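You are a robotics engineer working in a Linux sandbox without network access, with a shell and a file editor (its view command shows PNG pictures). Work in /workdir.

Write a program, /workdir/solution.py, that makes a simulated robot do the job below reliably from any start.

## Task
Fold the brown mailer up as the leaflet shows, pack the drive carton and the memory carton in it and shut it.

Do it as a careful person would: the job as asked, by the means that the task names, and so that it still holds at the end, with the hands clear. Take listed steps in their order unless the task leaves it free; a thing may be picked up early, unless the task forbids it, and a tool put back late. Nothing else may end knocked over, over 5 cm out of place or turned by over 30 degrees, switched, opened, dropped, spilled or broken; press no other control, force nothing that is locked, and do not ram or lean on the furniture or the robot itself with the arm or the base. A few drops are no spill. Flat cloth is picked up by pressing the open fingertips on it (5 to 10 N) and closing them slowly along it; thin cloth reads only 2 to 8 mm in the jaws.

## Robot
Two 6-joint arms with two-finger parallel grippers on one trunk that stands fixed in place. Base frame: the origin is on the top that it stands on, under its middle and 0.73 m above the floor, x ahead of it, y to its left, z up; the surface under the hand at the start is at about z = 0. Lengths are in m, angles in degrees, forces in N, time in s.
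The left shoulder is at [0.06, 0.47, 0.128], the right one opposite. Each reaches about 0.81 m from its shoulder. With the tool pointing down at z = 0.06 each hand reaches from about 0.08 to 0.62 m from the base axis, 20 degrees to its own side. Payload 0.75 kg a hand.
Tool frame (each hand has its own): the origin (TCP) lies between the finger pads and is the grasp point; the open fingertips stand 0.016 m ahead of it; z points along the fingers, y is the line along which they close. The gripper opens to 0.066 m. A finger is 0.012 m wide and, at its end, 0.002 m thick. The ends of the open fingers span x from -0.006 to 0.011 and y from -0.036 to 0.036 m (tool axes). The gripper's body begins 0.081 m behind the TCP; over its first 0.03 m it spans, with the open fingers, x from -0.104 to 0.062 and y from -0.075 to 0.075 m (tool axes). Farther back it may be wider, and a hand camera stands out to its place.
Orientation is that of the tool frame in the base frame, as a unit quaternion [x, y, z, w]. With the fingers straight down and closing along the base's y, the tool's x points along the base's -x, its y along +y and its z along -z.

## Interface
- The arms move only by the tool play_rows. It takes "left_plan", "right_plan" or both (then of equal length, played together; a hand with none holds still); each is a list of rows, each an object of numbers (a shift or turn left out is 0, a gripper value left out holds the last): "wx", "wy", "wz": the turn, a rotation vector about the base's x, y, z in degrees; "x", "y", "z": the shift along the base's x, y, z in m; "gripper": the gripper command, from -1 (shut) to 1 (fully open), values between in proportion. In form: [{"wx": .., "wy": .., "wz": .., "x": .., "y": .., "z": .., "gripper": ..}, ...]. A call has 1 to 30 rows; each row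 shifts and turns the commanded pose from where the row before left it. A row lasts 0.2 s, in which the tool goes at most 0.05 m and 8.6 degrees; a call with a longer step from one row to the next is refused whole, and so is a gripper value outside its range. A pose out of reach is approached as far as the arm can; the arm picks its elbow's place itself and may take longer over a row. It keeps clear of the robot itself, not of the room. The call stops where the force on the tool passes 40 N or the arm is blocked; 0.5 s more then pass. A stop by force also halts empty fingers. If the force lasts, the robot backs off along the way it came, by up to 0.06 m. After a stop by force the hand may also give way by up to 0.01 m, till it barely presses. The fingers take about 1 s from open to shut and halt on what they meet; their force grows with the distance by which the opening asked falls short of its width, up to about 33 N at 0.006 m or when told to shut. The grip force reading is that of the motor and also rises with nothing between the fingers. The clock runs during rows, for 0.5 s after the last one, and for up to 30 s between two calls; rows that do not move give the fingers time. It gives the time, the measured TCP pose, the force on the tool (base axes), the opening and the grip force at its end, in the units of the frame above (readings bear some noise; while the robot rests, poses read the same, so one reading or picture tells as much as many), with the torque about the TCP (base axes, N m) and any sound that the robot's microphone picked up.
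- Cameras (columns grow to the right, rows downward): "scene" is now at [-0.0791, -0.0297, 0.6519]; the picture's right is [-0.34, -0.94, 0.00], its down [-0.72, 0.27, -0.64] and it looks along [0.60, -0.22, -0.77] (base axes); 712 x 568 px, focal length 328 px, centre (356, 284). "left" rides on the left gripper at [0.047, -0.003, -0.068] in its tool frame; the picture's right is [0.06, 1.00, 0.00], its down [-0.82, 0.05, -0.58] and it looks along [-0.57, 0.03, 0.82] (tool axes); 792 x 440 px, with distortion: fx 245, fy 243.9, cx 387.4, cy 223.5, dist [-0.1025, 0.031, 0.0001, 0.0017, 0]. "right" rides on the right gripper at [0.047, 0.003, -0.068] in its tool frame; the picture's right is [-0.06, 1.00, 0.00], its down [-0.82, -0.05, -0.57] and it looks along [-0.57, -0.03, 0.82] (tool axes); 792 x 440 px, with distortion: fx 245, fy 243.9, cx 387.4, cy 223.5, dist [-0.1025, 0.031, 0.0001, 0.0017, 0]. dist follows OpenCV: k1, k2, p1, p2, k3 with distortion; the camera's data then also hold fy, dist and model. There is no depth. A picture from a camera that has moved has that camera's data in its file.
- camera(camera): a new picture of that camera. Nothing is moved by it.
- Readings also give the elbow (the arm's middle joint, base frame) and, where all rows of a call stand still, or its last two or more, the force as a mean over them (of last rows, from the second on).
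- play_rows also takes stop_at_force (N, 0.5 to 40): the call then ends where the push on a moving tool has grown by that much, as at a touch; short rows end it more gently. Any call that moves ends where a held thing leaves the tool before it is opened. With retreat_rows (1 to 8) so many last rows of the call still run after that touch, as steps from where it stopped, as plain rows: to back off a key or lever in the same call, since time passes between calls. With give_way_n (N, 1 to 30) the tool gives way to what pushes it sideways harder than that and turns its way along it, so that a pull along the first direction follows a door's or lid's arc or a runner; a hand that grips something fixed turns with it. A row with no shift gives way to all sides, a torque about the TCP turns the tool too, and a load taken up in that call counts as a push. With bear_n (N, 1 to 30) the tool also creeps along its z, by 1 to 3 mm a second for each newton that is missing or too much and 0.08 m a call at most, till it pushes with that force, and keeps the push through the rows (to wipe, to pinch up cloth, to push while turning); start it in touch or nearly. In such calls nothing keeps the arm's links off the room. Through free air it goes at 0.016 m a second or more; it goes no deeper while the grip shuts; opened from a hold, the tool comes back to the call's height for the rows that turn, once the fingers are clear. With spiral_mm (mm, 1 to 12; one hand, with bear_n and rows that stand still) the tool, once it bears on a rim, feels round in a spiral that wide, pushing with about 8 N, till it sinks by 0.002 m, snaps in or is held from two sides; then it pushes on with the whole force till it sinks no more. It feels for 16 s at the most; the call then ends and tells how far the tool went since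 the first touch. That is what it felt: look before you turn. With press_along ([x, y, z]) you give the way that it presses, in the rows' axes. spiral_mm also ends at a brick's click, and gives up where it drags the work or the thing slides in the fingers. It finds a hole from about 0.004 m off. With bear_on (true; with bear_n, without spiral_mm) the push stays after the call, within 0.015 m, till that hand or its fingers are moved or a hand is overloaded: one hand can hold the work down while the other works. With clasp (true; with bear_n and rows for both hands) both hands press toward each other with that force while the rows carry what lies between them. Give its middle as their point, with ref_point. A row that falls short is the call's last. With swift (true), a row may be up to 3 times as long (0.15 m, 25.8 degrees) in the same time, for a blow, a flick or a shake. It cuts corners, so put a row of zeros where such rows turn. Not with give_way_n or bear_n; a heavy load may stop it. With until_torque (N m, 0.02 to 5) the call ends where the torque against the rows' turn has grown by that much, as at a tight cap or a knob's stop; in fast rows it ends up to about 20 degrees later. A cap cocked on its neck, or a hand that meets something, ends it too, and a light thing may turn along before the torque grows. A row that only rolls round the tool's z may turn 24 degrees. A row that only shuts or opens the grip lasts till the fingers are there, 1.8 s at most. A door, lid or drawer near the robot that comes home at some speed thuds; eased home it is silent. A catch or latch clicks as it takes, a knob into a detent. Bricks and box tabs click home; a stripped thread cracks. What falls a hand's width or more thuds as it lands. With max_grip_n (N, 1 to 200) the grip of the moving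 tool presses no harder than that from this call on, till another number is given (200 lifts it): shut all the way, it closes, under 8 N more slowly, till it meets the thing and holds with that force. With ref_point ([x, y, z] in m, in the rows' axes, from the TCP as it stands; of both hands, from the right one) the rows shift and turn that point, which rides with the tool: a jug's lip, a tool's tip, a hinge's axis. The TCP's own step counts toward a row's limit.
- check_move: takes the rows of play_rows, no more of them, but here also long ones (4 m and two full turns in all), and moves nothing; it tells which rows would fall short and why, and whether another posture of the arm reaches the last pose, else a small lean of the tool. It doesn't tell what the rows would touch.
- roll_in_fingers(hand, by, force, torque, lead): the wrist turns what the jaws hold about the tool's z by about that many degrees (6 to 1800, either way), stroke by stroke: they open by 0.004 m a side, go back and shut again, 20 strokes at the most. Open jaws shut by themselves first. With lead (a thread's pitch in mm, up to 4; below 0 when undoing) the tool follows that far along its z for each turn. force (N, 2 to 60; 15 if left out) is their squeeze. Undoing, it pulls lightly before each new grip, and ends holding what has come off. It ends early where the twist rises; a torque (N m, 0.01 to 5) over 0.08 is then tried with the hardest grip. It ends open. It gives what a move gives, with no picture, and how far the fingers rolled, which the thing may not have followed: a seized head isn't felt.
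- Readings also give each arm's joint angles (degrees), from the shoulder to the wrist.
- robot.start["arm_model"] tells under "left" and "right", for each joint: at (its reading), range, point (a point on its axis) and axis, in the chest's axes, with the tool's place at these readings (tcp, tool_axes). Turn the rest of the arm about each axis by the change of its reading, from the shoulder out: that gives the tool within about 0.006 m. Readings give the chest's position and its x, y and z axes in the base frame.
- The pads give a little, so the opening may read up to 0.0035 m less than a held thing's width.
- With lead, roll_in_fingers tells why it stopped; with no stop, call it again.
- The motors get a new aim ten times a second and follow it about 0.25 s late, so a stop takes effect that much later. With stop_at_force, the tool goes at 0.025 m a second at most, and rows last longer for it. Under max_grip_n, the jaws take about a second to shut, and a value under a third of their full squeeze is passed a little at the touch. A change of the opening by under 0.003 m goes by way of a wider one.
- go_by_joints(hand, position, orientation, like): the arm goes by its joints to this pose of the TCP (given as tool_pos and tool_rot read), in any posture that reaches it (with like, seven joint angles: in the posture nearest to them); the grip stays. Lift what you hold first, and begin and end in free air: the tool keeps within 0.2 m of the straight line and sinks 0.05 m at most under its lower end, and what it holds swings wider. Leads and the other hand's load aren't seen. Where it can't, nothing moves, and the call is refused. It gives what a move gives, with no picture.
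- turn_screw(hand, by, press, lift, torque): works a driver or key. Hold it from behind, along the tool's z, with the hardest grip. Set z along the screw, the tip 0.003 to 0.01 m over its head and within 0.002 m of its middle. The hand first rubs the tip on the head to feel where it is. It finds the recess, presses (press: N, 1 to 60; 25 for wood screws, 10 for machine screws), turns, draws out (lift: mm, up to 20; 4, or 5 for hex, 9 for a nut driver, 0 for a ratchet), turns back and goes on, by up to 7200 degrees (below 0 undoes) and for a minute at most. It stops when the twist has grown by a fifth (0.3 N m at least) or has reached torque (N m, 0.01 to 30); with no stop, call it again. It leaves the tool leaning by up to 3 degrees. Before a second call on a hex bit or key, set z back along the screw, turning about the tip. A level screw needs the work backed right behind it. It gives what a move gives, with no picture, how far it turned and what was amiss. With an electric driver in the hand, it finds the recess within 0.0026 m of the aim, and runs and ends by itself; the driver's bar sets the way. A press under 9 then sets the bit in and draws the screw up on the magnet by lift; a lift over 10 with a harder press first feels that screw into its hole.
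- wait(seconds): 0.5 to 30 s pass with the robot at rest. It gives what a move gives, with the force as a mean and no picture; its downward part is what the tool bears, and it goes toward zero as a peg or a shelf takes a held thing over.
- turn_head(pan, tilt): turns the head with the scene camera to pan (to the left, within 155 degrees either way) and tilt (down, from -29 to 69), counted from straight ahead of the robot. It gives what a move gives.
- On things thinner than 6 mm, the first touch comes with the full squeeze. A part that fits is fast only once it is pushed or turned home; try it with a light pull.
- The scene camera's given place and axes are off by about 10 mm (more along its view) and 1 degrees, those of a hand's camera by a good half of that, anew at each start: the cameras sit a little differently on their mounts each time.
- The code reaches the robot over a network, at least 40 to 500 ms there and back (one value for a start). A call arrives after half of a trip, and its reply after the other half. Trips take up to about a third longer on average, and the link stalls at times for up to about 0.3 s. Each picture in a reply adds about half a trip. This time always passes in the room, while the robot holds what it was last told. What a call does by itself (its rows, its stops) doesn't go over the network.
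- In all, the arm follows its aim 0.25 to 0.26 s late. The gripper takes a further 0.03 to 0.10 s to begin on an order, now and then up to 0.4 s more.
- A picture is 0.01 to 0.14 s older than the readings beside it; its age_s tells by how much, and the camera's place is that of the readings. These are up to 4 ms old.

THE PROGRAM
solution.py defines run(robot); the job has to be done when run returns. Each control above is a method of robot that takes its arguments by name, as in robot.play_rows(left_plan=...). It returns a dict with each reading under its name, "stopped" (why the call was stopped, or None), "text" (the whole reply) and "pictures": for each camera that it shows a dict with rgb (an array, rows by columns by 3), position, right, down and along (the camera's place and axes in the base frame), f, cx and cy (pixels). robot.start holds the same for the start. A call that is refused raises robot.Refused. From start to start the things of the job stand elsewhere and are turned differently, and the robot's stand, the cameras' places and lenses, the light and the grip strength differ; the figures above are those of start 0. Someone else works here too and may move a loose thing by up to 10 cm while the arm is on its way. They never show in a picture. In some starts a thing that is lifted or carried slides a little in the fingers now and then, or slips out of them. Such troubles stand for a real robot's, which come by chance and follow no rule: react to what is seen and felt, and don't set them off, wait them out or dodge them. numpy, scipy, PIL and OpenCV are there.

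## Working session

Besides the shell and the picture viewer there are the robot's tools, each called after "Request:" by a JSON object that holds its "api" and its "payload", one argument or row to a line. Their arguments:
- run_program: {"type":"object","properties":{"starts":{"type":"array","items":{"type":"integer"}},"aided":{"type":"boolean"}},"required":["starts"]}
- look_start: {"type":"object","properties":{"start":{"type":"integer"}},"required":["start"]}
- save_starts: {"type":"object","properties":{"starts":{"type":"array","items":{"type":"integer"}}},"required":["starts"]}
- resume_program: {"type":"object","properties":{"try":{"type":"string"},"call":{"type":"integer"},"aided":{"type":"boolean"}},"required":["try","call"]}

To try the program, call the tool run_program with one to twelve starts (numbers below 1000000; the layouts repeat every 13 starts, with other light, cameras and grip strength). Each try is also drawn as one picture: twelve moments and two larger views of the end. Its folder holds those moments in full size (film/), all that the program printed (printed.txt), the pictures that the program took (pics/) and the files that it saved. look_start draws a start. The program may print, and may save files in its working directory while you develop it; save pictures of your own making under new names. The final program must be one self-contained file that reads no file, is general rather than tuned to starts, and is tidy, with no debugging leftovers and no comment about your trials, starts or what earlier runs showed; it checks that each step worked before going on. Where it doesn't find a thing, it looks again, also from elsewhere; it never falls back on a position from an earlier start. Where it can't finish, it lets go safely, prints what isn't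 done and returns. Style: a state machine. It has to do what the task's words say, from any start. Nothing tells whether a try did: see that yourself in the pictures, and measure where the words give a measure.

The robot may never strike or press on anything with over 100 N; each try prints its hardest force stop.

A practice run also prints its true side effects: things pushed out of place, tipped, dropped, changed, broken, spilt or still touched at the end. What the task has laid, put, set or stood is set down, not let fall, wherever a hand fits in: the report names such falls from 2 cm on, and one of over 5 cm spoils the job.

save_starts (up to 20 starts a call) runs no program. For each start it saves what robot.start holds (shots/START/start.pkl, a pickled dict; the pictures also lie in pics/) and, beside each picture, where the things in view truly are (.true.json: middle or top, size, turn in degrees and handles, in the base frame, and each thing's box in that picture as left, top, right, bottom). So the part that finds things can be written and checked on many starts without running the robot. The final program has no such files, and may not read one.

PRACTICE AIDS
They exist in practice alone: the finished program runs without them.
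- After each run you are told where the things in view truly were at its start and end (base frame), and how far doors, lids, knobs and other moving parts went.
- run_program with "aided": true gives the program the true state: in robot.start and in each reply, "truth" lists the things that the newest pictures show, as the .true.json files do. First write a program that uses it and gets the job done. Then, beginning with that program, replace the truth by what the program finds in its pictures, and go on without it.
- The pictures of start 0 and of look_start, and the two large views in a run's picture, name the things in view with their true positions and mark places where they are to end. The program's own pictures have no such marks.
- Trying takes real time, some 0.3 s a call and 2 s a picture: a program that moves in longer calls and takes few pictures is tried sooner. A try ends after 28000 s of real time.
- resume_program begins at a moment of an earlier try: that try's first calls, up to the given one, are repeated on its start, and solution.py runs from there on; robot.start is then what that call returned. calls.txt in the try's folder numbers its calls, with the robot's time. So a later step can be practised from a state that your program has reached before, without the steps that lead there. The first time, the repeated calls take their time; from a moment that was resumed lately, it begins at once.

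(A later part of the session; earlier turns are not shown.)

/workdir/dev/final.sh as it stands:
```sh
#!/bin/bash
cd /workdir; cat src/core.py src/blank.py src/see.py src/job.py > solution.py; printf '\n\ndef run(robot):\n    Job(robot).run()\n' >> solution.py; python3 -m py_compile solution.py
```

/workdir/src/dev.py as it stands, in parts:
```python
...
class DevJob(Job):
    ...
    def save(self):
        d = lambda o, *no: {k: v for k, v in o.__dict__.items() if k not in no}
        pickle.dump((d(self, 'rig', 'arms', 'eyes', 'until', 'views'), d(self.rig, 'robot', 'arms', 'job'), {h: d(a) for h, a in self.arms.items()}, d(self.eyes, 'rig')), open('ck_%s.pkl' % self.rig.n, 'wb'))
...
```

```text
truly, parts that move: brown mailer right inner wall turns from 90 (shut) to 0 (open) degrees: 0 at the start, 0 to 109.5 on the way, 99.5 at the end; brown mailer right front ear turns from 90 (shut) to 0 (open) degrees: -0 at the start, -0 to 153.7 on the way, 89.8 at the end; brown mailer right wall top turns from 90 (shut) to 0 (open) degrees: 0 at the start, 0 to 89.6 on the way, 79.8 at the end; brown mailer left inner wall turns from 90 (shut) to 0 (open) degrees: 0 at the start, 0 to 109.5 on the way, 98.6 at the end; brown mailer right outer wall turns from 90 (shut) to 0 (open) degrees: -0 at the start, -4.6 to 90.4 on the way, 89.6 at the end; brown mailer left back ear turns from 90 (shut) to 0 (open) degrees: 0 at the start, 0 to 147.9 on the way, 89.5 at the end; brown mailer left wall top turns from 90 (shut) to 0 (open) degrees: 0 at the start, 0 to 98.9 on the way, 80.6 at the end; brown mailer left lid wing turns from 90 (shut) to 0 (open) degrees: 0 at the start, -0.2 to 94.3 on the way, 89 at the end
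stow: the drive carton has slipped out
The mailer is folded, packed and shut.

start 95: the program ran to its end; ended at 718 s after 321 calls; force stops 0; side effects: none; picture: runs/103_start95/film.png
truly, at the start (base frame, m): brown mailer middle [0.24, 0.087, 0.002], turned 93.0 degrees; drive carton middle [0.236, -0.3, 0.013], turned -154.0 degrees; brown mailer inside top [0.236, 0.087, 0.003], turned 93.0 degrees; memory carton middle [0.28, -0.39, 0.013], turned -154.0 degrees; brown mailer front wall middle [0.33, 0.093, 0.002], turned to 0.0 degrees (shut 90.0, open 0.0); brown mailer left front ear middle [0.336, -0.029, 0.002], turned to -0.0 degrees (shut 90.0, open 0.0); brown mailer left outer wall middle [0.247, -0.042, 0.002], turned to -0.0 degrees (shut 90.0, open 0.0); brown mailer right front ear middle [0.322, 0.213, 0.002], turned to -0.0 degrees (shut 90.0, open 0.0); brown mailer left wall top middle [0.249, -0.077, 0.002], turned to 0.0 degrees (shut 90.0, open 0.0); brown mailer left inner wall middle [0.251, -0.112, 0.002], turned to 0.0 degrees (shut 90.0, open 0.0); brown mailer right outer wall middle [0.232, 0.217, 0.002], turned to -0.0 degrees (shut 90.0, open 0.0); brown mailer back wall middle [0.149, 0.082, 0.002], turned to -0.0 degrees (shut 90.0, open 0.0); brown mailer left back ear middle [0.158, -0.039, 0.002], turned to 0.0 degrees (shut 90.0, open 0.0); brown mailer right wall top middle [0.23, 0.252, 0.002], turned to 0.0 degrees (shut 90.0, open 0.0); brown mailer right back ear middle [0.144, 0.203, 0.002], turned to 0.0 degrees (shut 90.0, open 0.0); brown mailer right inner wall middle [0.228, 0.286, 0.002], turned to 0.0 degrees (shut 90.0, open 0.0)
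truly, at the end (base frame, m): brown mailer middle [0.24, 0.005, 0.002], turned 74.0 degrees; order tray middle [0.258, -0.345, 0.006], turned -154.0 degrees; brown mailer right wall top middle [0.266, 0.096, 0.065], turned to 81.1 degrees (shut 90.0, open 0.0); brown mailer right outer wall middle [0.267, 0.1, 0.033], turned to 89.6 degrees (shut 90.0, open 0.0); brown mailer right inner wall middle [0.265, 0.093, 0.035], turned to 98.2 degrees (shut 90.0, open 0.0); brown mailer left wall top middle [0.215, -0.087, 0.065], turned to 83.5 degrees (shut 90.0, open 0.0); brown mailer right front ear middle [0.301, 0.087, 0.035], turned to 89.6 degrees (shut 90.0, open 0.0); brown mailer left front ear middle [0.25, -0.096, 0.035], turned to 89.8 degrees (shut 90.0, open 0.0); brown mailer left outer wall middle [0.214, -0.09, 0.033], turned to 89.6 degrees (shut 90.0, open 0.0); brown mailer left inner wall middle [0.216, -0.083, 0.034], turned to 95.8 degrees (shut 90.0, open 0.0); brown mailer left lid wing middle [0.212, -0.078, 0.039], turned to 89.0 degrees (shut 90.0, open 0.0); brown mailer lid middle [0.236, 0.006, 0.062], turned to 94.9 degrees (shut 90.0, open 0.0); brown mailer front wall middle [0.301, -0.012, 0.033], turned to 83.5 degrees (shut 90.0, open 0.0); brown mailer back wall middle [0.182, 0.021, 0.033], turned to 87.4 degrees (shut 90.0, open 0.0); brown mailer tuck flap middle [0.293, -0.01, 0.032], turned to 84.2 degrees (shut 90.0, open 0.0)
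truly, parts that move: brown mailer front wall turns from 90 (shut) to 0 (open) degrees: 0 at the start, 0 to 89 on the way, 83.5 at the end; brown mailer left front ear turns from 90 (shut) to 0 (open) degrees: -0 at the start, -0 to 166.5 on the way, 89.8 at the end; brown mailer left outer wall turns from 90 (shut) to 0 (open) degrees: -0 at the start, -1.4 to 90.4 on the way, 89.6 at the end; brown mailer right front ear turns from 90 (shut) to 0 (open) degrees: -0 at the start, -0 to 147.4 on the way, 89.6 at the end; brown mailer left wall top turns from 90 (shut) to 0 (open) degrees: 0 at the start, 0 to 98.6 on the way, 83.5 at the end; brown mailer left inner wall turns from 90 (shut) to 0 (open) degrees: 0 at the start, 0 to 102.3 on the way, 95.8 at the end; brown mailer right outer wall turns from 90 (shut) to 0 (open) degrees: -0 at the start, -7.1 to 90.5 on the way, 89.6 at the end; brown mailer back wall turns from 90 (shut) to 0 (open) degrees: -0 at the start, -0 to 126.7 on the way, 87.4 at the end
The mailer is folded, packed and shut.

start 96: the program ran to its end; ended at 772 s after 321 calls; force stops 0; side effects: none; picture: runs/103_start96/film.png
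truly, at the start (base frame, m): brown mailer middle [0.293, 0.042, 0.002], turned 109.0 degrees; drive carton middle [0.312, -0.38, 0.013], turned 166.0 degrees; brown mailer inside top [0.289, 0.041, 0.003], turned 109.0 degrees; memory carton middle [0.288, -0.477, 0.013], turned 166.0 degrees; order tray middle [0.3, -0.429, 0.006], turned 166.0 degrees; brown mailer right front ear middle [0.338, 0.186, 0.002], turned to -0.0 degrees (shut 90.0, open 0.0); brown mailer right inner wall middle [0.229, 0.231, 0.002], turned to 0.0 degrees (shut 90.0, open 0.0); brown mailer left inner wall middle [0.356, -0.146, 0.002], turned to 0.0 degrees (shut 90.0, open 0.0); brown mailer right wall top middle [0.24, 0.199, 0.002], turned to 0.0 degrees (shut 90.0, open 0.0); brown mailer left wall top middle [0.345, -0.114, 0.002], turned to 0.0 degrees (shut 90.0, open 0.0); brown mailer left back ear middle [0.247, -0.101, 0.002], turned to 0.0 degrees (shut 90.0, open 0.0); brown mailer right outer wall middle [0.251, 0.166, 0.002], turned to -0.0 degrees (shut 90.0, open 0.0); brown mailer left outer wall middle [0.334, -0.081, 0.002], turned to -0.0 degrees (shut 90.0, open 0.0); brown mailer left lid wing middle [0.157, -0.12, 0.002], turned to 0.0 degrees (shut 90.0, open 0.0); brown mailer left front ear middle [0.416, -0.044, 0.002], turned to -0.0 degrees (shut 90.0, open 0.0); brown mailer front wall middle [0.378, 0.071, 0.002], turned to 0.0 degrees (shut 90.0, open 0.0)
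truly, at the end (base frame, m): brown mailer middle [0.241, 0.006, 0.002], turned 77.0 degrees; brown mailer right wall top middle [0.262, 0.098, 0.065], turned to 79.7 degrees (shut 90.0, open 0.0); brown mailer right outer wall middle [0.263, 0.102, 0.033], turned to 89.6 degrees (shut 90.0, open 0.0); brown mailer left wall top middle [0.22, -0.087, 0.065], turned to 81.3 degrees (shut 90.0, open 0.0); brown mailer right inner wall middle [0.261, 0.095, 0.035], turned to 99.5 degrees (shut 90.0, open 0.0); order tray middle [0.3, -0.429, 0.006], turned 166.0 degrees; brown mailer right front ear middle [0.297, 0.09, 0.035], turned to 89.6 degrees (shut 90.0, open 0.0); brown mailer left front ear middle [0.255, -0.095, 0.035], turned to 89.8 degrees (shut 90.0, open 0.0); brown mailer left outer wall middle [0.219, -0.091, 0.033], turned to 89.6 degrees (shut 90.0, open 0.0); brown mailer left inner wall middle [0.221, -0.084, 0.035], turned to 98.0 degrees (shut 90.0, open 0.0); brown mailer lid middle [0.237, 0.006, 0.062], turned to 94.0 degrees (shut 90.0, open 0.0); brown mailer front wall middle [0.302, -0.008, 0.033], turned to 83.3 degrees (shut 90.0, open 0.0); brown mailer back wall middle [0.182, 0.019, 0.033], turned to 88.3 degrees (shut 90.0, open 0.0); brown mailer tuck flap middle [0.294, -0.007, 0.032], turned to 85.1 degrees (shut 90.0, open 0.0)
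truly, parts that move: brown mailer right front ear turns from 90 (shut) to 0 (open) degrees: -0 at the start, -0 to 149.9 on the way, 89.6 at the end; brown mailer right inner wall turns from 90 (shut) to 0 (open) degrees: 0 at the start, 0 to 110.4 on the way, 99.5 at the end; brown mailer left inner wall turns from 90 (shut) to 0 (open) degrees: 0 at the start, 0 to 109.2 on the way, 98 at the end; brown mailer right wall top turns from 90 (shut) to 0 (open) degrees: 0 at the start, 0 to 88.9 on the way, 79.7 at the end; brown mailer left wall top turns from 90 (shut) to 0 (open) degrees: 0 at the start, 0 to 99.5 on the way, 81.3 at the end; brown mailer left back ear turns from 90 (shut) to 0 (open) degrees: 0 at the start, 0 to 149.2 on the way, 89.5 at the end; brown mailer right outer wall turns from 90 (shut) to 0 (open) degrees: -0 at the start, -6.8 to 90.4 on the way, 89.6 at the end; brown mailer left outer wall turns from 90 (shut) to 0 (open) degrees: -0 at the start, -2.5 to 90.4 on the way, 89.6 at the end
The mailer is folded, packed and shut.

start 97: the program ran to its end; ended at 768 s after 330 calls; force stops 0; side effects: none; picture: runs/103_start97/film.png
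truly, at the start (base frame, m): brown mailer middle [0.252, 0.035, 0.002], turned 128.0 degrees; drive carton middle [0.239, -0.41, 0.013], turned 0.0 degrees; brown mailer inside top [0.249, 0.033, 0.003], turned 128.0 degrees; memory carton middle [0.238, -0.31, 0.013], turned 0.0 degrees; brown mailer left outer wall middle [0.333, -0.067, 0.002], turned to -0.0 degrees (shut 90.0, open 0.0); brown mailer front wall middle [0.323, 0.091, 0.002], turned to 0.0 degrees (shut 90.0, open 0.0); brown mailer back wall middle [0.182, -0.021, 0.002], turned to -0.0 degrees (shut 90.0, open 0.0); brown mailer left front ear middle [0.398, -0.004, 0.002], turned to -0.0 degrees (shut 90.0, open 0.0); brown mailer left wall top middle [0.355, -0.094, 0.002], turned to 0.0 degrees (shut 90.0, open 0.0); brown mailer left back ear middle [0.258, -0.115, 0.002], turned to 0.0 degrees (shut 90.0, open 0.0); brown mailer left inner wall middle [0.376, -0.121, 0.002], turned to 0.0 degrees (shut 90.0, open 0.0); brown mailer right outer wall middle [0.172, 0.137, 0.002], turned to -0.0 degrees (shut 90.0, open 0.0); brown mailer lid middle [0.112, -0.077, 0.002], turned to -0.0 degrees (shut 90.0, open 0.0); brown mailer left lid wing middle [0.18, -0.163, 0.002], turned to 0.0 degrees (shut 90.0, open 0.0); brown mailer right front ear middle [0.247, 0.186, 0.002], turned to -0.0 degrees (shut 90.0, open 0.0); brown mailer right back ear middle [0.107, 0.074, 0.002], turned to 0.0 degrees (shut 90.0, open 0.0)
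truly, at the end (base frame, m): brown mailer middle [0.252, 0.012, 0.002], turned 82.0 degrees; brown mailer right wall top middle [0.266, 0.106, 0.065], turned to 79.2 degrees (shut 90.0, open 0.0); order tray middle [0.238, -0.36, 0.006], turned 0.0 degrees; brown mailer right outer wall middle [0.266, 0.11, 0.033], turned to 89.6 degrees (shut 90.0, open 0.0); brown mailer right inner wall middle [0.265, 0.102, 0.035], turned to 100.0 degrees (shut 90.0, open 0.0); brown mailer left wall top middle [0.238, -0.082, 0.065], turned to 79.8 degrees (shut 90.0, open 0.0); brown mailer right front ear middle [0.302, 0.101, 0.035], turned to 89.7 degrees (shut 90.0, open 0.0); brown mailer left front ear middle [0.274, -0.087, 0.035], turned to 89.8 degrees (shut 90.0, open 0.0); brown mailer left outer wall middle [0.238, -0.085, 0.033], turned to 89.6 degrees (shut 90.0, open 0.0); brown mailer left inner wall middle [0.239, -0.078, 0.035], turned to 99.4 degrees (shut 90.0, open 0.0); brown mailer lid middle [0.247, 0.013, 0.062], turned to 95.7 degrees (shut 90.0, open 0.0); brown mailer back wall middle [0.192, 0.021, 0.033], turned to 86.6 degrees (shut 90.0, open 0.0); brown mailer tuck flap middle [0.305, 0.004, 0.032], turned to 83.3 degrees (shut 90.0, open 0.0); brown mailer front wall middle [0.314, 0.003, 0.033], turned to 83.2 degrees (shut 90.0, open 0.0)
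truly, parts that move: brown mailer left outer wall turns from 90 (shut) to 0 (open) degrees: -0 at the start, -4.1 to 90.4 on the way, 89.6 at the end; brown mailer front wall turns from 90 (shut) to 0 (open) degrees: 0 at the start, 0 to 89.6 on the way, 83.2 at the end; brown mailer back wall turns from 90 (shut) to 0 (open) degrees: -0 at the start, -0 to 130.9 on the way, 86.6 at the end; brown mailer left front ear turns from 90 (shut) to 0 (open) degrees: -0 at the start, -0 to 165.3 on the way, 89.8 at the end; brown mailer left wall top turns from 90 (shut) to 0 (open) degrees: 0 at the start, 0 to 97 on the way, 79.8 at the end; brown mailer left back ear turns from 90 (shut) to 0 (open) degrees: 0 at the start, 0 to 150.4 on the way, 89.5 at the end; brown mailer left inner wall turns from 90 (shut) to 0 (open) degrees: 0 at the start, -0.1 to 111.5 on the way, 99.4 at the end; brown mailer right outer wall turns from 90 (shut) to 0 (open) degrees: -0 at the start, -1.3 to 90.6 on the way, 89.6 at the end
The mailer is folded, packed and shut.

start 98: the program ran to its end; ended at 729 s after 352 calls; force stops 0; side effects: none; picture: runs/103_start98/film.png
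truly, at the start (base frame, m): brown mailer middle [0.337, 0.013, 0.002], turned 102.0 degrees; drive carton middle [0.237, -0.361, 0.013], turned -138.0 degrees; brown mailer inside top [0.333, 0.012, 0.003], turned 102.0 degrees; memory carton middle [0.305, -0.435, 0.013], turned -138.0 degrees; brown mailer back wall middle [0.248, -0.005, 0.002], turned to -0.0 degrees (shut 90.0, open 0.0); brown mailer left back ear middle [0.274, -0.124, 0.002], turned to 0.0 degrees (shut 90.0, open 0.0); brown mailer left outer wall middle [0.363, -0.114, 0.002], turned to -0.0 degrees (shut 90.0, open 0.0); brown mailer lid middle [0.161, -0.023, 0.002], turned to -0.0 degrees (shut 90.0, open 0.0); brown mailer front wall middle [0.425, 0.031, 0.002], turned to 0.0 degrees (shut 90.0, open 0.0); brown mailer right back ear middle [0.225, 0.114, 0.002], turned to 0.0 degrees (shut 90.0, open 0.0); brown mailer right outer wall middle [0.311, 0.14, 0.002], turned to -0.0 degrees (shut 90.0, open 0.0); brown mailer left wall top middle [0.37, -0.149, 0.002], turned to 0.0 degrees (shut 90.0, open 0.0); brown mailer left lid wing middle [0.182, -0.131, 0.002], turned to 0.0 degrees (shut 90.0, open 0.0); brown mailer left front ear middle [0.448, -0.088, 0.002], turned to -0.0 degrees (shut 90.0, open 0.0); brown mailer right lid wing middle [0.138, 0.085, 0.002], turned to 0.0 degrees (shut 90.0, open 0.0); brown mailer right wall top middle [0.304, 0.174, 0.002], turned to 0.0 degrees (shut 90.0, open 0.0)
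truly, at the end (base frame, m): brown mailer middle [0.269, -0.012, 0.002], turned 82.0 degrees; order tray middle [0.268, -0.395, 0.006], turned -138.0 degrees; brown mailer left wall top middle [0.255, -0.107, 0.065], turned to 83.5 degrees (shut 90.0, open 0.0); brown mailer right wall top middle [0.282, 0.082, 0.065], turned to 80.7 degrees (shut 90.0, open 0.0); brown mailer left outer wall middle [0.255, -0.11, 0.033], turned to 89.6 degrees (shut 90.0, open 0.0); brown mailer right outer wall middle [0.282, 0.085, 0.033], turned to 89.6 degrees (shut 90.0, open 0.0); brown mailer left inner wall middle [0.256, -0.103, 0.034], turned to 95.8 degrees (shut 90.0, open 0.0); brown mailer left lid wing middle [0.25, -0.098, 0.039], turned to 89.0 degrees (shut 90.0, open 0.0); brown mailer right inner wall middle [0.281, 0.078, 0.035], turned to 98.6 degrees (shut 90.0, open 0.0); brown mailer right front ear middle [0.318, 0.077, 0.035], turned to 89.6 degrees (shut 90.0, open 0.0); brown mailer lid middle [0.262, -0.012, 0.062], turned to 96.5 degrees (shut 90.0, open 0.0); brown mailer front wall middle [0.331, -0.021, 0.033], turned to 83.4 degrees (shut 90.0, open 0.0); brown mailer tuck flap middle [0.322, -0.02, 0.032], turned to 82.3 degrees (shut 90.0, open 0.0); brown mailer back wall middle [0.208, -0.004, 0.033], turned to 85.8 degrees (shut 90.0, open 0.0)
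truly, parts that move: brown mailer back wall turns from 90 (shut) to 0 (open) degrees: -0 at the start, -0 to 130.7 on the way, 85.8 at the end; brown mailer left back ear turns from 90 (shut) to 0 (open) degrees: 0 at the start, 0 to 151.2 on the way, 89.5 at the end; brown mailer left outer wall turns from 90 (shut) to 0 (open) degrees: -0 at the start, -1 to 90.4 on the way, 89.6 at the end; brown mailer lid turns from 90 (shut) to 0 (open) degrees: -0 at the start, -3.4 to 96.6 on the way, 96.5 at the end; brown mailer front wall turns from 90 (shut) to 0 (open) degrees: 0 at the start, 0 to 89.9 on the way, 83.4 at the end; brown mailer right back ear turns from 90 (shut) to 0 (open) degrees: 0 at the start, 0 to 172 on the way, 89.5 at the end; brown mailer right outer wall turns from 90 (shut) to 0 (open) degrees: -0 at the start, -6.1 to 90.5 on the way, 89.6 at the end; brown mailer left wall top turns from 90 (shut) to 0 (open) degrees: 0 at the start, 0 to 98.9 on the way, 83.5 at the end
The mailer is folded, packed and shut.

start 99: the program ran to its end; ended at 680 s after 327 calls; force stops 0; side effects: none; picture: runs/103_start99/film.png
truly, at the start (base frame, m): brown mailer middle [0.331, 0.002, 0.002], turned 82.0 degrees; drive carton middle [0.315, -0.391, 0.013], turned 81.0 degrees; brown mailer inside top [0.327, 0.003, 0.003], turned 82.0 degrees; memory carton middle [0.216, -0.375, 0.013], turned 81.0 degrees; order tray middle [0.265, -0.383, 0.006], turned 81.0 degrees; brown mailer right inner wall middle [0.357, 0.2, 0.002], turned to 0.0 degrees (shut 90.0, open 0.0); brown mailer left inner wall middle [0.304, -0.195, 0.002], turned to 0.0 degrees (shut 90.0, open 0.0); brown mailer right wall top middle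 [0.353, 0.166, 0.002], turned to 0.0 degrees (shut 90.0, open 0.0); brown mailer left wall top middle [0.309, -0.161, 0.002], turned to 0.0 degrees (shut 90.0, open 0.0); brown mailer left outer wall middle [0.313, -0.127, 0.002], turned to -0.0 degrees (shut 90.0, open 0.0); brown mailer left front ear middle [0.403, -0.13, 0.002], turned to -0.0 degrees (shut 90.0, open 0.0); brown mailer right outer wall middle [0.348, 0.131, 0.002], turned to -0.0 degrees (shut 90.0, open 0.0); brown mailer right front ear middle [0.435, 0.11, 0.002], turned to -0.0 degrees (shut 90.0, open 0.0); brown mailer right back ear middle [0.259, 0.134, 0.002], turned to 0.0 degrees (shut 90.0, open 0.0); brown mailer left back ear middle [0.226, -0.106, 0.002], turned to 0.0 degrees (shut 90.0, open 0.0)
truly, at the end (base frame, m): brown mailer middle [0.261, -0.001, 0.002], turned 82.0 degrees; order tray middle [0.265, -0.383, 0.006], turned 81.0 degrees; brown mailer right wall top middle [0.274, 0.093, 0.065], turned to 81.1 degrees (shut 90.0, open 0.0); brown mailer left wall top middle [0.247, -0.095, 0.065], turned to 82.1 degrees (shut 90.0, open 0.0); brown mailer right outer wall middle [0.275, 0.097, 0.033], turned to 89.6 degrees (shut 90.0, open 0.0); brown mailer right inner wall middle [0.274, 0.09, 0.035], turned to 98.2 degrees (shut 90.0, open 0.0); brown mailer right front ear middle [0.31, 0.088, 0.035], turned to 89.6 degrees (shut 90.0, open 0.0); brown mailer left front ear middle [0.283, -0.1, 0.035], turned to 89.8 degrees (shut 90.0, open 0.0); brown mailer left outer wall middle [0.246, -0.098, 0.033], turned to 89.6 degrees (shut 90.0, open 0.0); brown mailer left inner wall middle [0.247, -0.091, 0.034], turned to 97.2 degrees (shut 90.0, open 0.0); brown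 mailer lid middle [0.256, 0.0, 0.062], turned to 94.9 degrees (shut 90.0, open 0.0); brown mailer front wall middle [0.323, -0.01, 0.033], turned to 83.4 degrees (shut 90.0, open 0.0); brown mailer tuck flap middle [0.314, -0.009, 0.032], turned to 84.1 degrees (shut 90.0, open 0.0); brown mailer back wall middle [0.201, 0.008, 0.033], turned to 87.4 degrees (shut 90.0, open 0.0)
truly, parts that move: brown mailer right inner wall turns from 90 (shut) to 0 (open) degrees: 0 at the start, 0 to 109.4 on the way, 98.2 at the end; brown mailer left inner wall turns from 90 (shut) to 0 (open) degrees: 0 at the start, 0 to 111 on the way, 97.2 at the end; brown mailer right wall top turns from 90 (shut) to 0 (open) degrees: 0 at the start, 0 to 89.8 on the way, 81.1 at the end; brown mailer left wall top turns from 90 (shut) to 0 (open) degrees: 0 at the start, 0 to 98.4 on the way, 82.1 at the end; brown mailer left outer wall turns from 90 (shut) to 0 (open) degrees: -0 at the start, -1 to 90.4 on the way, 89.6 at the end; brown mailer left front ear turns from 90 (shut) to 0 (open) degrees: -0 at the start, -0.4 to 165 on the way, 89.8 at the end; brown mailer right outer wall turns from 90 (shut) to 0 (open) degrees: -0 at the start, -6.2 to 90.5 on the way, 89.6 at the end; brown mailer right front ear turns from 90 (shut) to 0 (open) degrees: -0 at the start, -0 to 148.6 on the way, 89.6 at the end
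The mailer is folded, packed and shut.

start 100: the program ran to its end; ended at 769 s after 326 calls; force stops 0; side effects: none; picture: runs/103_start100/film.png
truly, at the start (base frame, m): brown mailer middle [0.237, 0.065, 0.002], turned 115.0 degrees; drive carton middle [0.278, -0.294, 0.013], turned 156.0 degrees; brown mailer inside top [0.233, 0.064, 0.003], turned 115.0 degrees; memory carton middle [0.237, -0.386, 0.013], turned 156.0 degrees; order tray middle [0.257, -0.34, 0.006], turned 156.0 degrees; brown mailer left inner wall middle [0.32, -0.116, 0.002], turned to 0.0 degrees (shut 90.0, open 0.0); brown mailer right front ear middle [0.267, 0.213, 0.002], turned to -0.0 degrees (shut 90.0, open 0.0); brown mailer left wall top middle [0.305, -0.085, 0.002], turned to 0.0 degrees (shut 90.0, open 0.0); brown mailer left outer wall middle [0.291, -0.053, 0.002], turned to -0.0 degrees (shut 90.0, open 0.0); brown mailer left back ear middle [0.206, -0.082, 0.002], turned to 0.0 degrees (shut 90.0, open 0.0); brown mailer right inner wall middle [0.154, 0.246, 0.002], turned to 0.0 degrees (shut 90.0, open 0.0); brown mailer right wall top middle [0.168, 0.215, 0.002], turned to 0.0 degrees (shut 90.0, open 0.0)
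truly, at the end (base frame, m): brown mailer middle [0.253, 0.003, 0.002], turned 79.0 degrees; order tray middle [0.257, -0.34, 0.006], turned 156.0 degrees; brown mailer right wall top middle [0.271, 0.097, 0.065], turned to 82.3 degrees (shut 90.0, open 0.0); brown mailer left wall top middle [0.235, -0.091, 0.065], turned to 84.3 degrees (shut 90.0, open 0.0); brown mailer right outer wall middle [0.271, 0.1, 0.033], turned to 89.6 degrees (shut 90.0, open 0.0); brown mailer right inner wall middle [0.27, 0.093, 0.034], turned to 97.0 degrees (shut 90.0, open 0.0); brown mailer right front ear middle [0.306, 0.09, 0.034], turned to 89.7 degrees (shut 90.0, open 0.0); brown mailer left front ear middle [0.271, -0.097, 0.034], turned to 89.8 degrees (shut 90.0, open 0.0); brown mailer left outer wall middle [0.235, -0.094, 0.033], turned to 89.6 degrees (shut 90.0, open 0.0); brown mailer left inner wall middle [0.236, -0.087, 0.034], turned to 95.0 degrees (shut 90.0, open 0.0); brown mailer lid middle [0.249, 0.004, 0.062], turned to 94.8 degrees (shut 90.0, open 0.0); brown mailer front wall middle [0.314, -0.009, 0.033], turned to 83.6 degrees (shut 90.0, open 0.0); brown mailer back wall middle [0.194, 0.014, 0.033], turned to 87.5 degrees (shut 90.0, open 0.0); brown mailer tuck flap middle [0.306, -0.007, 0.032], turned to 84.2 degrees (shut 90.0, open 0.0)
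truly, parts that move: brown mailer left inner wall turns from 90 (shut) to 0 (open) degrees: 0 at the start, 0 to 99.2 on the way, 95 at the end; brown mailer right front ear turns from 90 (shut) to 0 (open) degrees: -0 at the start, -0 to 153.3 on the way, 89.7 at the end; brown mailer left wall top turns from 90 (shut) to 0 (open) degrees: 0 at the start, 0 to 98.8 on the way, 84.3 at the end; brown mailer left outer wall turns from 90 (shut) to 0 (open) degrees: -0 at the start, -2.1 to 90.4 on the way, 89.6 at the end; brown mailer left back ear turns from 90 (shut) to 0 (open) degrees: 0 at the start, 0 to 146.1 on the way, 89.5 at the end; brown mailer right inner wall turns from 90 (shut) to 0 (open) degrees: 0 at the start, 0 to 104.8 on the way, 97 at the end; brown mailer right wall top turns from 90 (shut) to 0 (open) degrees: 0 at the start, 0 to 89.2 on the way, 82.3 at the end; brown mailer right outer wall turns from 90 (shut) to 0 (open) degrees: -0 at the start, -7.5 to 90.5 on the way, 89.6 at the end
The mailer is folded, packed and shut.

start 101: the program ran to its end; ended at 688 s after 333 calls; force stops 0; side effects: none; picture: runs/103_start101/film.png
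truly, at the start (base frame, m): brown mailer middle [0.331, 0.054, 0.002], turned 88.0 degrees; drive carton middle [0.14, -0.302, 0.013], turned -94.0 degrees; brown mailer inside top [0.327, 0.054, 0.003], turned 88.0 degrees; memory carton middle [0.24, -0.309, 0.013], turned -94.0 degrees; brown mailer front wall middle [0.422, 0.05, 0.002], turned to -0.0 degrees (shut 90.0, open 0.0); brown mailer left outer wall middle [0.326, -0.076, 0.002], turned to -0.0 degrees (shut 90.0, open 0.0); brown mailer left front ear middle [0.415, -0.071, 0.002], turned to -0.0 degrees (shut 90.0, open 0.0); brown mailer back wall middle [0.241, 0.058, 0.002], turned to -0.0 degrees (shut 90.0, open 0.0); brown mailer left wall top middle [0.324, -0.111, 0.002], turned to 0.0 degrees (shut 90.0, open 0.0); brown mailer left back ear middle [0.237, -0.063, 0.002], turned to 0.0 degrees (shut 90.0, open 0.0); brown mailer right outer wall middle [0.337, 0.184, 0.002], turned to -0.0 degrees (shut 90.0, open 0.0); brown mailer right front ear middle [0.426, 0.171, 0.002], turned to -0.0 degrees (shut 90.0, open 0.0); brown mailer left inner wall middle [0.323, -0.145, 0.002], turned to 0.0 degrees (shut 90.0, open 0.0); brown mailer right back ear middle [0.248, 0.179, 0.002], turned to 0.0 degrees (shut 90.0, open 0.0); brown mailer right wall top middle [0.339, 0.219, 0.002], turned to 0.0 degrees (shut 90.0, open 0.0); brown mailer lid middle [0.152, 0.062, 0.002], turned to -0.0 degrees (shut 90.0, open 0.0)
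truly, at the end (base frame, m): brown mailer middle [0.258, -0.004, 0.002], turned 80.0 degrees; order tray middle [0.19, -0.306, 0.006], turned -94.0 degrees; brown mailer right wall top middle [0.274, 0.09, 0.065], turned to 79.8 degrees (shut 90.0, open 0.0); brown mailer left wall top middle [0.242, -0.098, 0.065], turned to 81.6 degrees (shut 90.0, open 0.0); brown mailer left front ear middle [0.277, -0.104, 0.035], turned to 89.9 degrees (shut 90.0, open 0.0); brown mailer right outer wall middle [0.275, 0.093, 0.033], turned to 89.6 degrees (shut 90.0, open 0.0); brown mailer right inner wall middle [0.274, 0.086, 0.035], turned to 99.4 degrees (shut 90.0, open 0.0); brown mailer left outer wall middle [0.241, -0.101, 0.033], turned to 89.6 degrees (shut 90.0, open 0.0); brown mailer right front ear middle [0.31, 0.083, 0.035], turned to 89.8 degrees (shut 90.0, open 0.0); brown mailer left inner wall middle [0.242, -0.094, 0.035], turned to 97.7 degrees (shut 90.0, open 0.0); brown mailer lid middle [0.255, -0.003, 0.062], turned to 94.0 degrees (shut 90.0, open 0.0); brown mailer front wall middle [0.32, -0.015, 0.033], turned to 83.3 degrees (shut 90.0, open 0.0); brown mailer tuck flap middle [0.312, -0.013, 0.032], turned to 85.1 degrees (shut 90.0, open 0.0); brown mailer back wall middle [0.199, 0.006, 0.033], turned to 88.3 degrees (shut 90.0, open 0.0)
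truly, parts that move: brown mailer front wall turns from 90 (shut) to 0 (open) degrees: -0 at the start, -0 to 88.9 on the way, 83.3 at the end; brown mailer left outer wall turns from 90 (shut) to 0 (open) degrees: -0 at the start, -2 to 90.4 on the way, 89.6 at the end; brown mailer left front ear turns from 90 (shut) to 0 (open) degrees: -0 at the start, -1.4 to 163.3 on the way, 89.9 at the end; brown mailer back wall turns from 90 (shut) to 0 (open) degrees: -0 at the start, -0.1 to 129.2 on the way, 88.3 at the end; brown mailer left wall top turns from 90 (shut) to 0 (open) degrees: 0 at the start, 0 to 99.4 on the way, 81.6 at the end; brown mailer left back ear turns from 90 (shut) to 0 (open) degrees: 0 at the start, 0 to 148.5 on the way, 89.5 at the end; brown mailer right outer wall turns from 90 (shut) to 0 (open) degrees: -0 at the start, -6.1 to 90.4 on the way, 89.6 at the end; brown mailer right front ear turns from 90 (shut) to 0 (open) degrees: -0 at the start, -0 to 151.7 on the way, 89.8 at the end
The mailer is folded, packed and shut.
```

```bash
cd /workdir; cp solution.py dev/final_103.py
ls runs/103_start94/film; python3 - <<'E'
from PIL import Image
import glob
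tiles=[]
for s in range(92,102):
    P=sorted(glob.glob(f'/workdir/runs/103_start{s}/pics/*_right.png'))
    L=sorted(glob.glob(f'/workdir/runs/103_start{s}/pics/*_left.png'))
    tiles+=[Image.open(P[-1]).convert('RGB').resize((396,220)),Image.open(L[-1]).convert('RGB').resize((396,220))]
W=Image.new('RGB',(1584,1100))
for i,t in enumerate(tiles): W.paste(t,(396*(i%4),220*(i//4)))
W.save('/tmp/a.png')
E
```

```text
00_0s.png
01_89s.png
02_156s.png
03_264s.png
04_390s.png
05_458s.png
06_513s.png
07_559s.png
08_643s.png
09_675s.png
10_749s.png
11_791s.png
```

View /tmp/a.png

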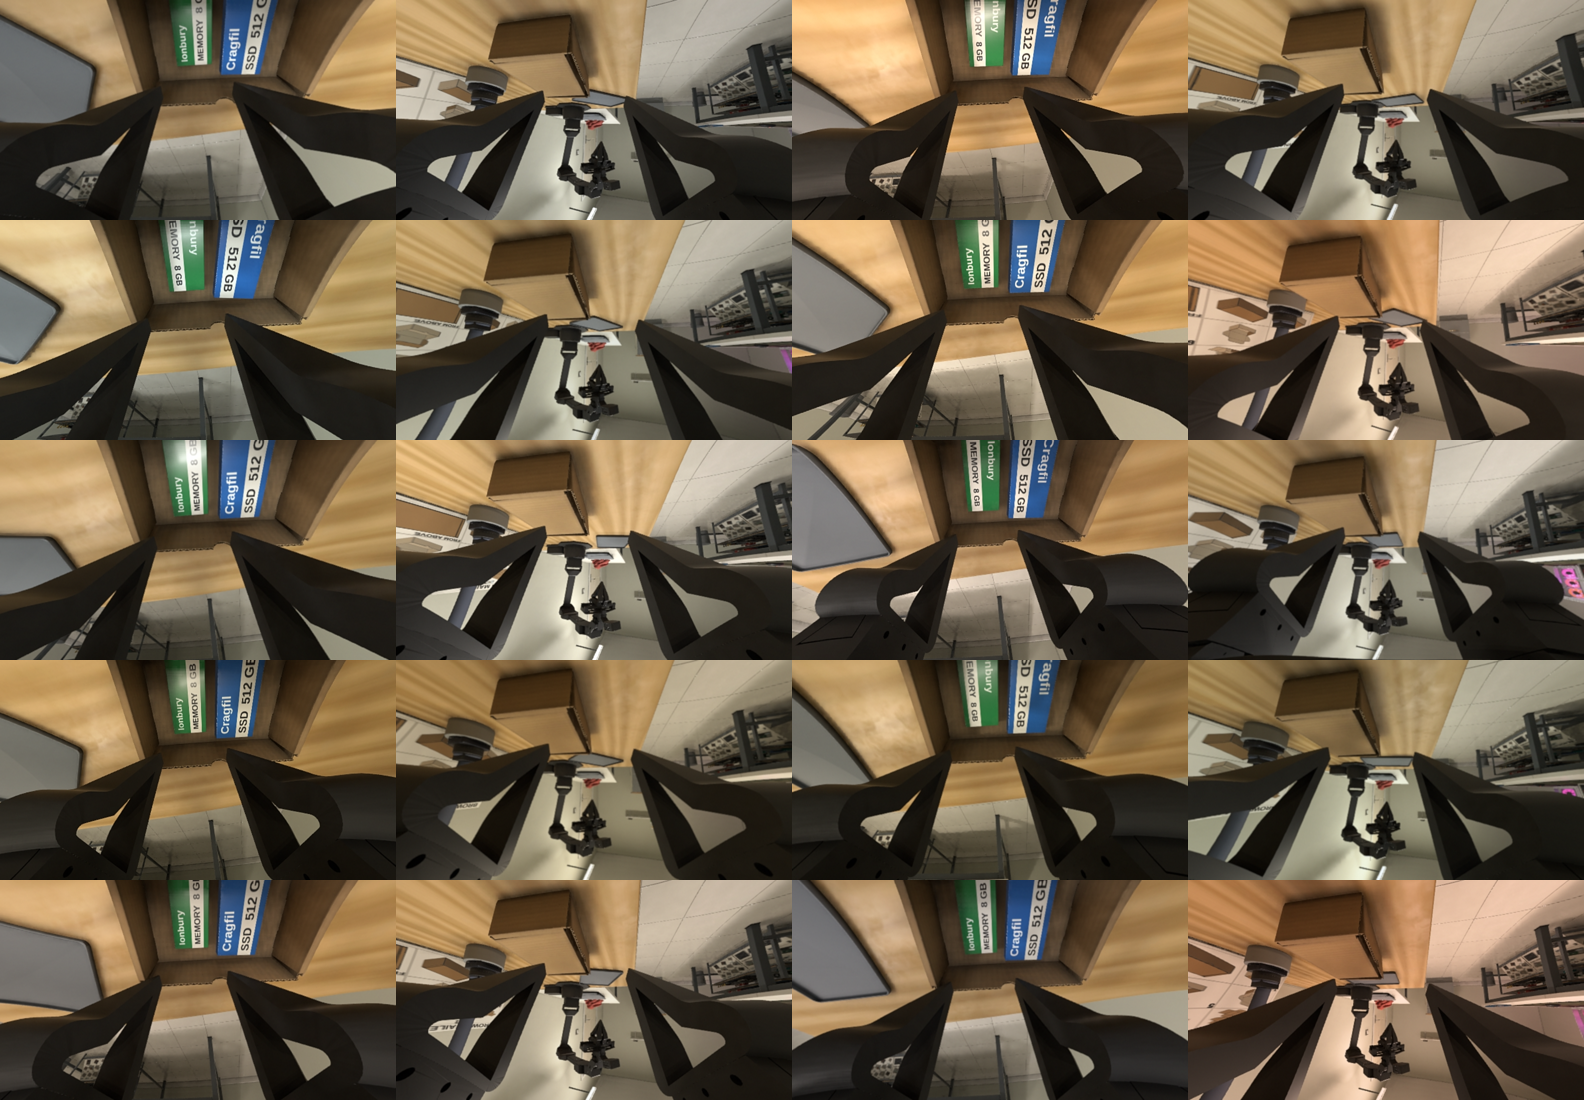

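View /workdir/runs/103_start94/film.png

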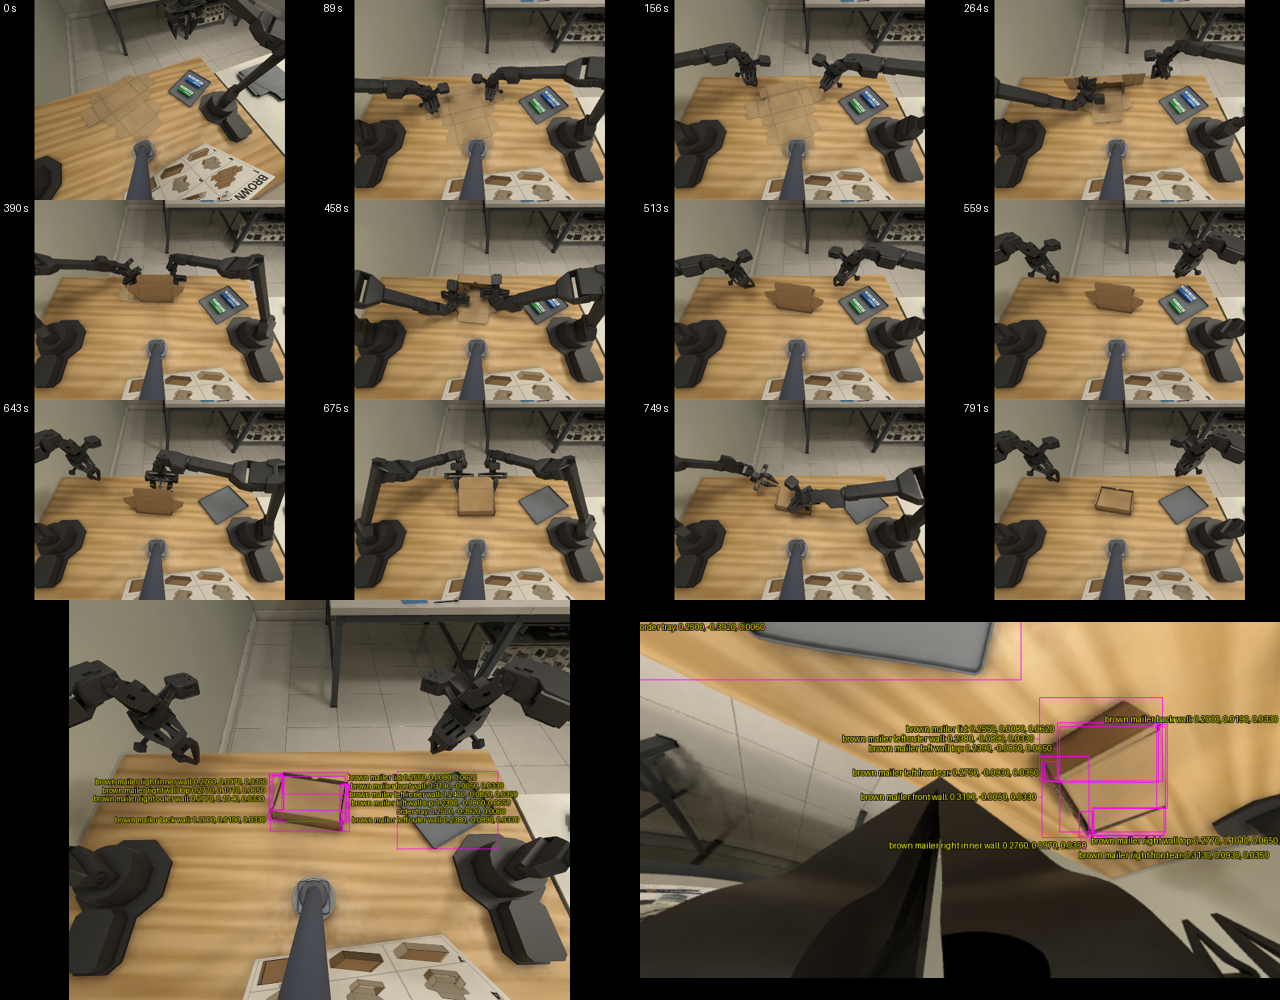

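```bash
cd /workdir; grep -n -i "held thing\|left the tool" runs/103_start94/calls.txt | head; sed -n 1,3p runs/103_start94/calls.txt; sed -n 212,232p runs/103_start94/calls.txt | cut -c1-200; echo; sed -n 220,228p runs/102_start91/calls.txt | cut -c1-200; grep -l "slipped out" runs/*/printed.txt; grep -h "PRINT" runs/09[5-9]_*/log.txt runs/10[0-2]_*/log.txt | sort | uniq -c | sort -rn | cut -c1-170
```

```text
1 1.0 s go_by_joints
2 2.1 s go_by_joints
3 5.1 s play_rows
212 531.5 s play_rows
213 532.7 s play_rows
214 534.0 s play_rows
215 534.4 s camera
216 536.8 s play_rows
217 539.1 s play_rows
218 541.6 s play_rows
219 542.9 s play_rows
220 546.4 s play_rows
221 547.7 s play_rows
222 548.8 s play_rows
223 551.0 s play_rows
224 553.4 s play_rows
225 553.8 s camera
226 556.6 s play_rows
227 557.0 s camera
228 558.7 s camera
229 562.0 s play_rows
230 562.4 s camera
231 564.7 s play_rows
232 565.1 s camera

220 460.8 s play_rows
221 461.7 s play_rows
222 463.4 s play_rows
223 465.2 s play_rows
224 467.2 s play_rows
225 468.3 s play_rows
226 470.2 s play_rows
227 471.3 s play_rows
228 472.2 s play_rows
runs/102_start91/printed.txt
runs/103_start94/printed.txt
     58 PRINT The mailer is folded, packed and shut.
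      5 PRINT stow: the drive carton does not lie in the box
      5 PRINT press_lid: the lid does not stay shut
      5 PRINT leave_wall: the left wall springs open
      5 PRINT fold_wings: the lid's wings are not gripped
      5 PRINT fetch: the memory carton has been moved
      5 PRINT fetch: the drive carton has been moved
      4 PRINT recover: the mailer is not seen
      4 PRINT press_tabs: the tabs of the right wall do not click
      3 PRINT tuck_flap: the tuck flap is not behind the front wall
      3 PRINT roll_inner: a hand does not get where it should: stopped in row 9 (left hand): the force on the tool passed its limit at 40 N
      3 PRINT press_tabs: a hand does not get where it should: stopped in row 3 (right hand): the force on the tool passed its limit at 46 N
      3 PRINT Not done: drive carton, memory carton, lid wings, tuck flap, lid
      2 PRINT recover: a hand does not get where it should: left hand out of reach, approached as far as the arm can: row 1 (row 1: the arm would meet the robot's body; s
      2 PRINT press_tabs: the tabs of the left wall do not click
      2 PRINT fetch: the memory carton is not gripped
      2 PRINT Not done: lid
      1 PRINT tuck_flap: the mailer is not seen
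      1 PRINT stow: the drive carton has slipped out
      1 PRINT roll_inner: a hand does not get where it should: stopped in row 9 (right hand): the force on the tool passed its limit at 40 N
      1 PRINT roll_inner: a hand does not get where it should: stopped in row 8 (right hand): the force on the tool passed its limit at 40 N
      1 PRINT roll_inner: a hand does not get where it should: stopped in row 8 (left hand): the force on the tool passed its limit at 40 N
      1 PRINT roll_inner: a hand does not get where it should: stopped in row 7 (right hand): the force on the tool passed its limit at 40 N
      1 PRINT recover: a hand does not get where it should: left hand out of reach, approached as far as the arm can: row 3 (row 3: the arm would meet the robot's body; s
      1 PRINT recover: a hand does not get where it should: left hand out of reach, approached as far as the arm can: row 1 (row 1: the arm would meet the robot's body; s
      1 PRINT press_tabs: a hand does not get where it should: stopped in row 7 (right hand): the force on the tool passed its limit at 43 N
      1 PRINT press_tabs: a hand does not get where it should: stopped in row 4 (right hand): the force on the tool passed its limit at 42 N
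      1 PRINT press_tabs: a hand does not get where it should: stopped in row 1 (right hand): the force on the tool passed its limit at 40 N
      1 PRINT press_lid: the mailer is not seen
      1 PRINT lay_back: a hand does not get where it should: stopped in row 6 (right hand): the force on the tool passed its limit at 40 N
      1 PRINT grip_flap: a hand does not get where it should: stopped in row 4 (left hand): the force on the tool passed its limit at 42 N
      1 PRINT give_up: a hand does not get where it should: left hand out of reach, approached as far as the arm can: row 1 (row 1: the arm would meet the robot's body; s
      1 PRINT fetch: a hand does not get where it should: stopped in row 2 (right hand): the force on the tool passed its limit at 51 N
      1 PRINT fetch: a hand does not get where it should: right hand out of reach, approached as far as the arm can: row 1 (row 1: the arm would meet the robot's body; sh
      1 PRINT fetch: a hand does not get where it should: right hand out of reach, approached as far as the arm can: row 1 (row 1: the arm would meet the robot's body; sh
      1 PRINT Not done: tuck flap, lid
      1 PRINT Not done: memory carton, lid wings, tuck flap, lid
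      1 PRINT Not done: lid wings, tuck flap, lid
      1 PRINT Not done: left wall, drive carton, memory carton, lid wings, tuck flap, lid
```

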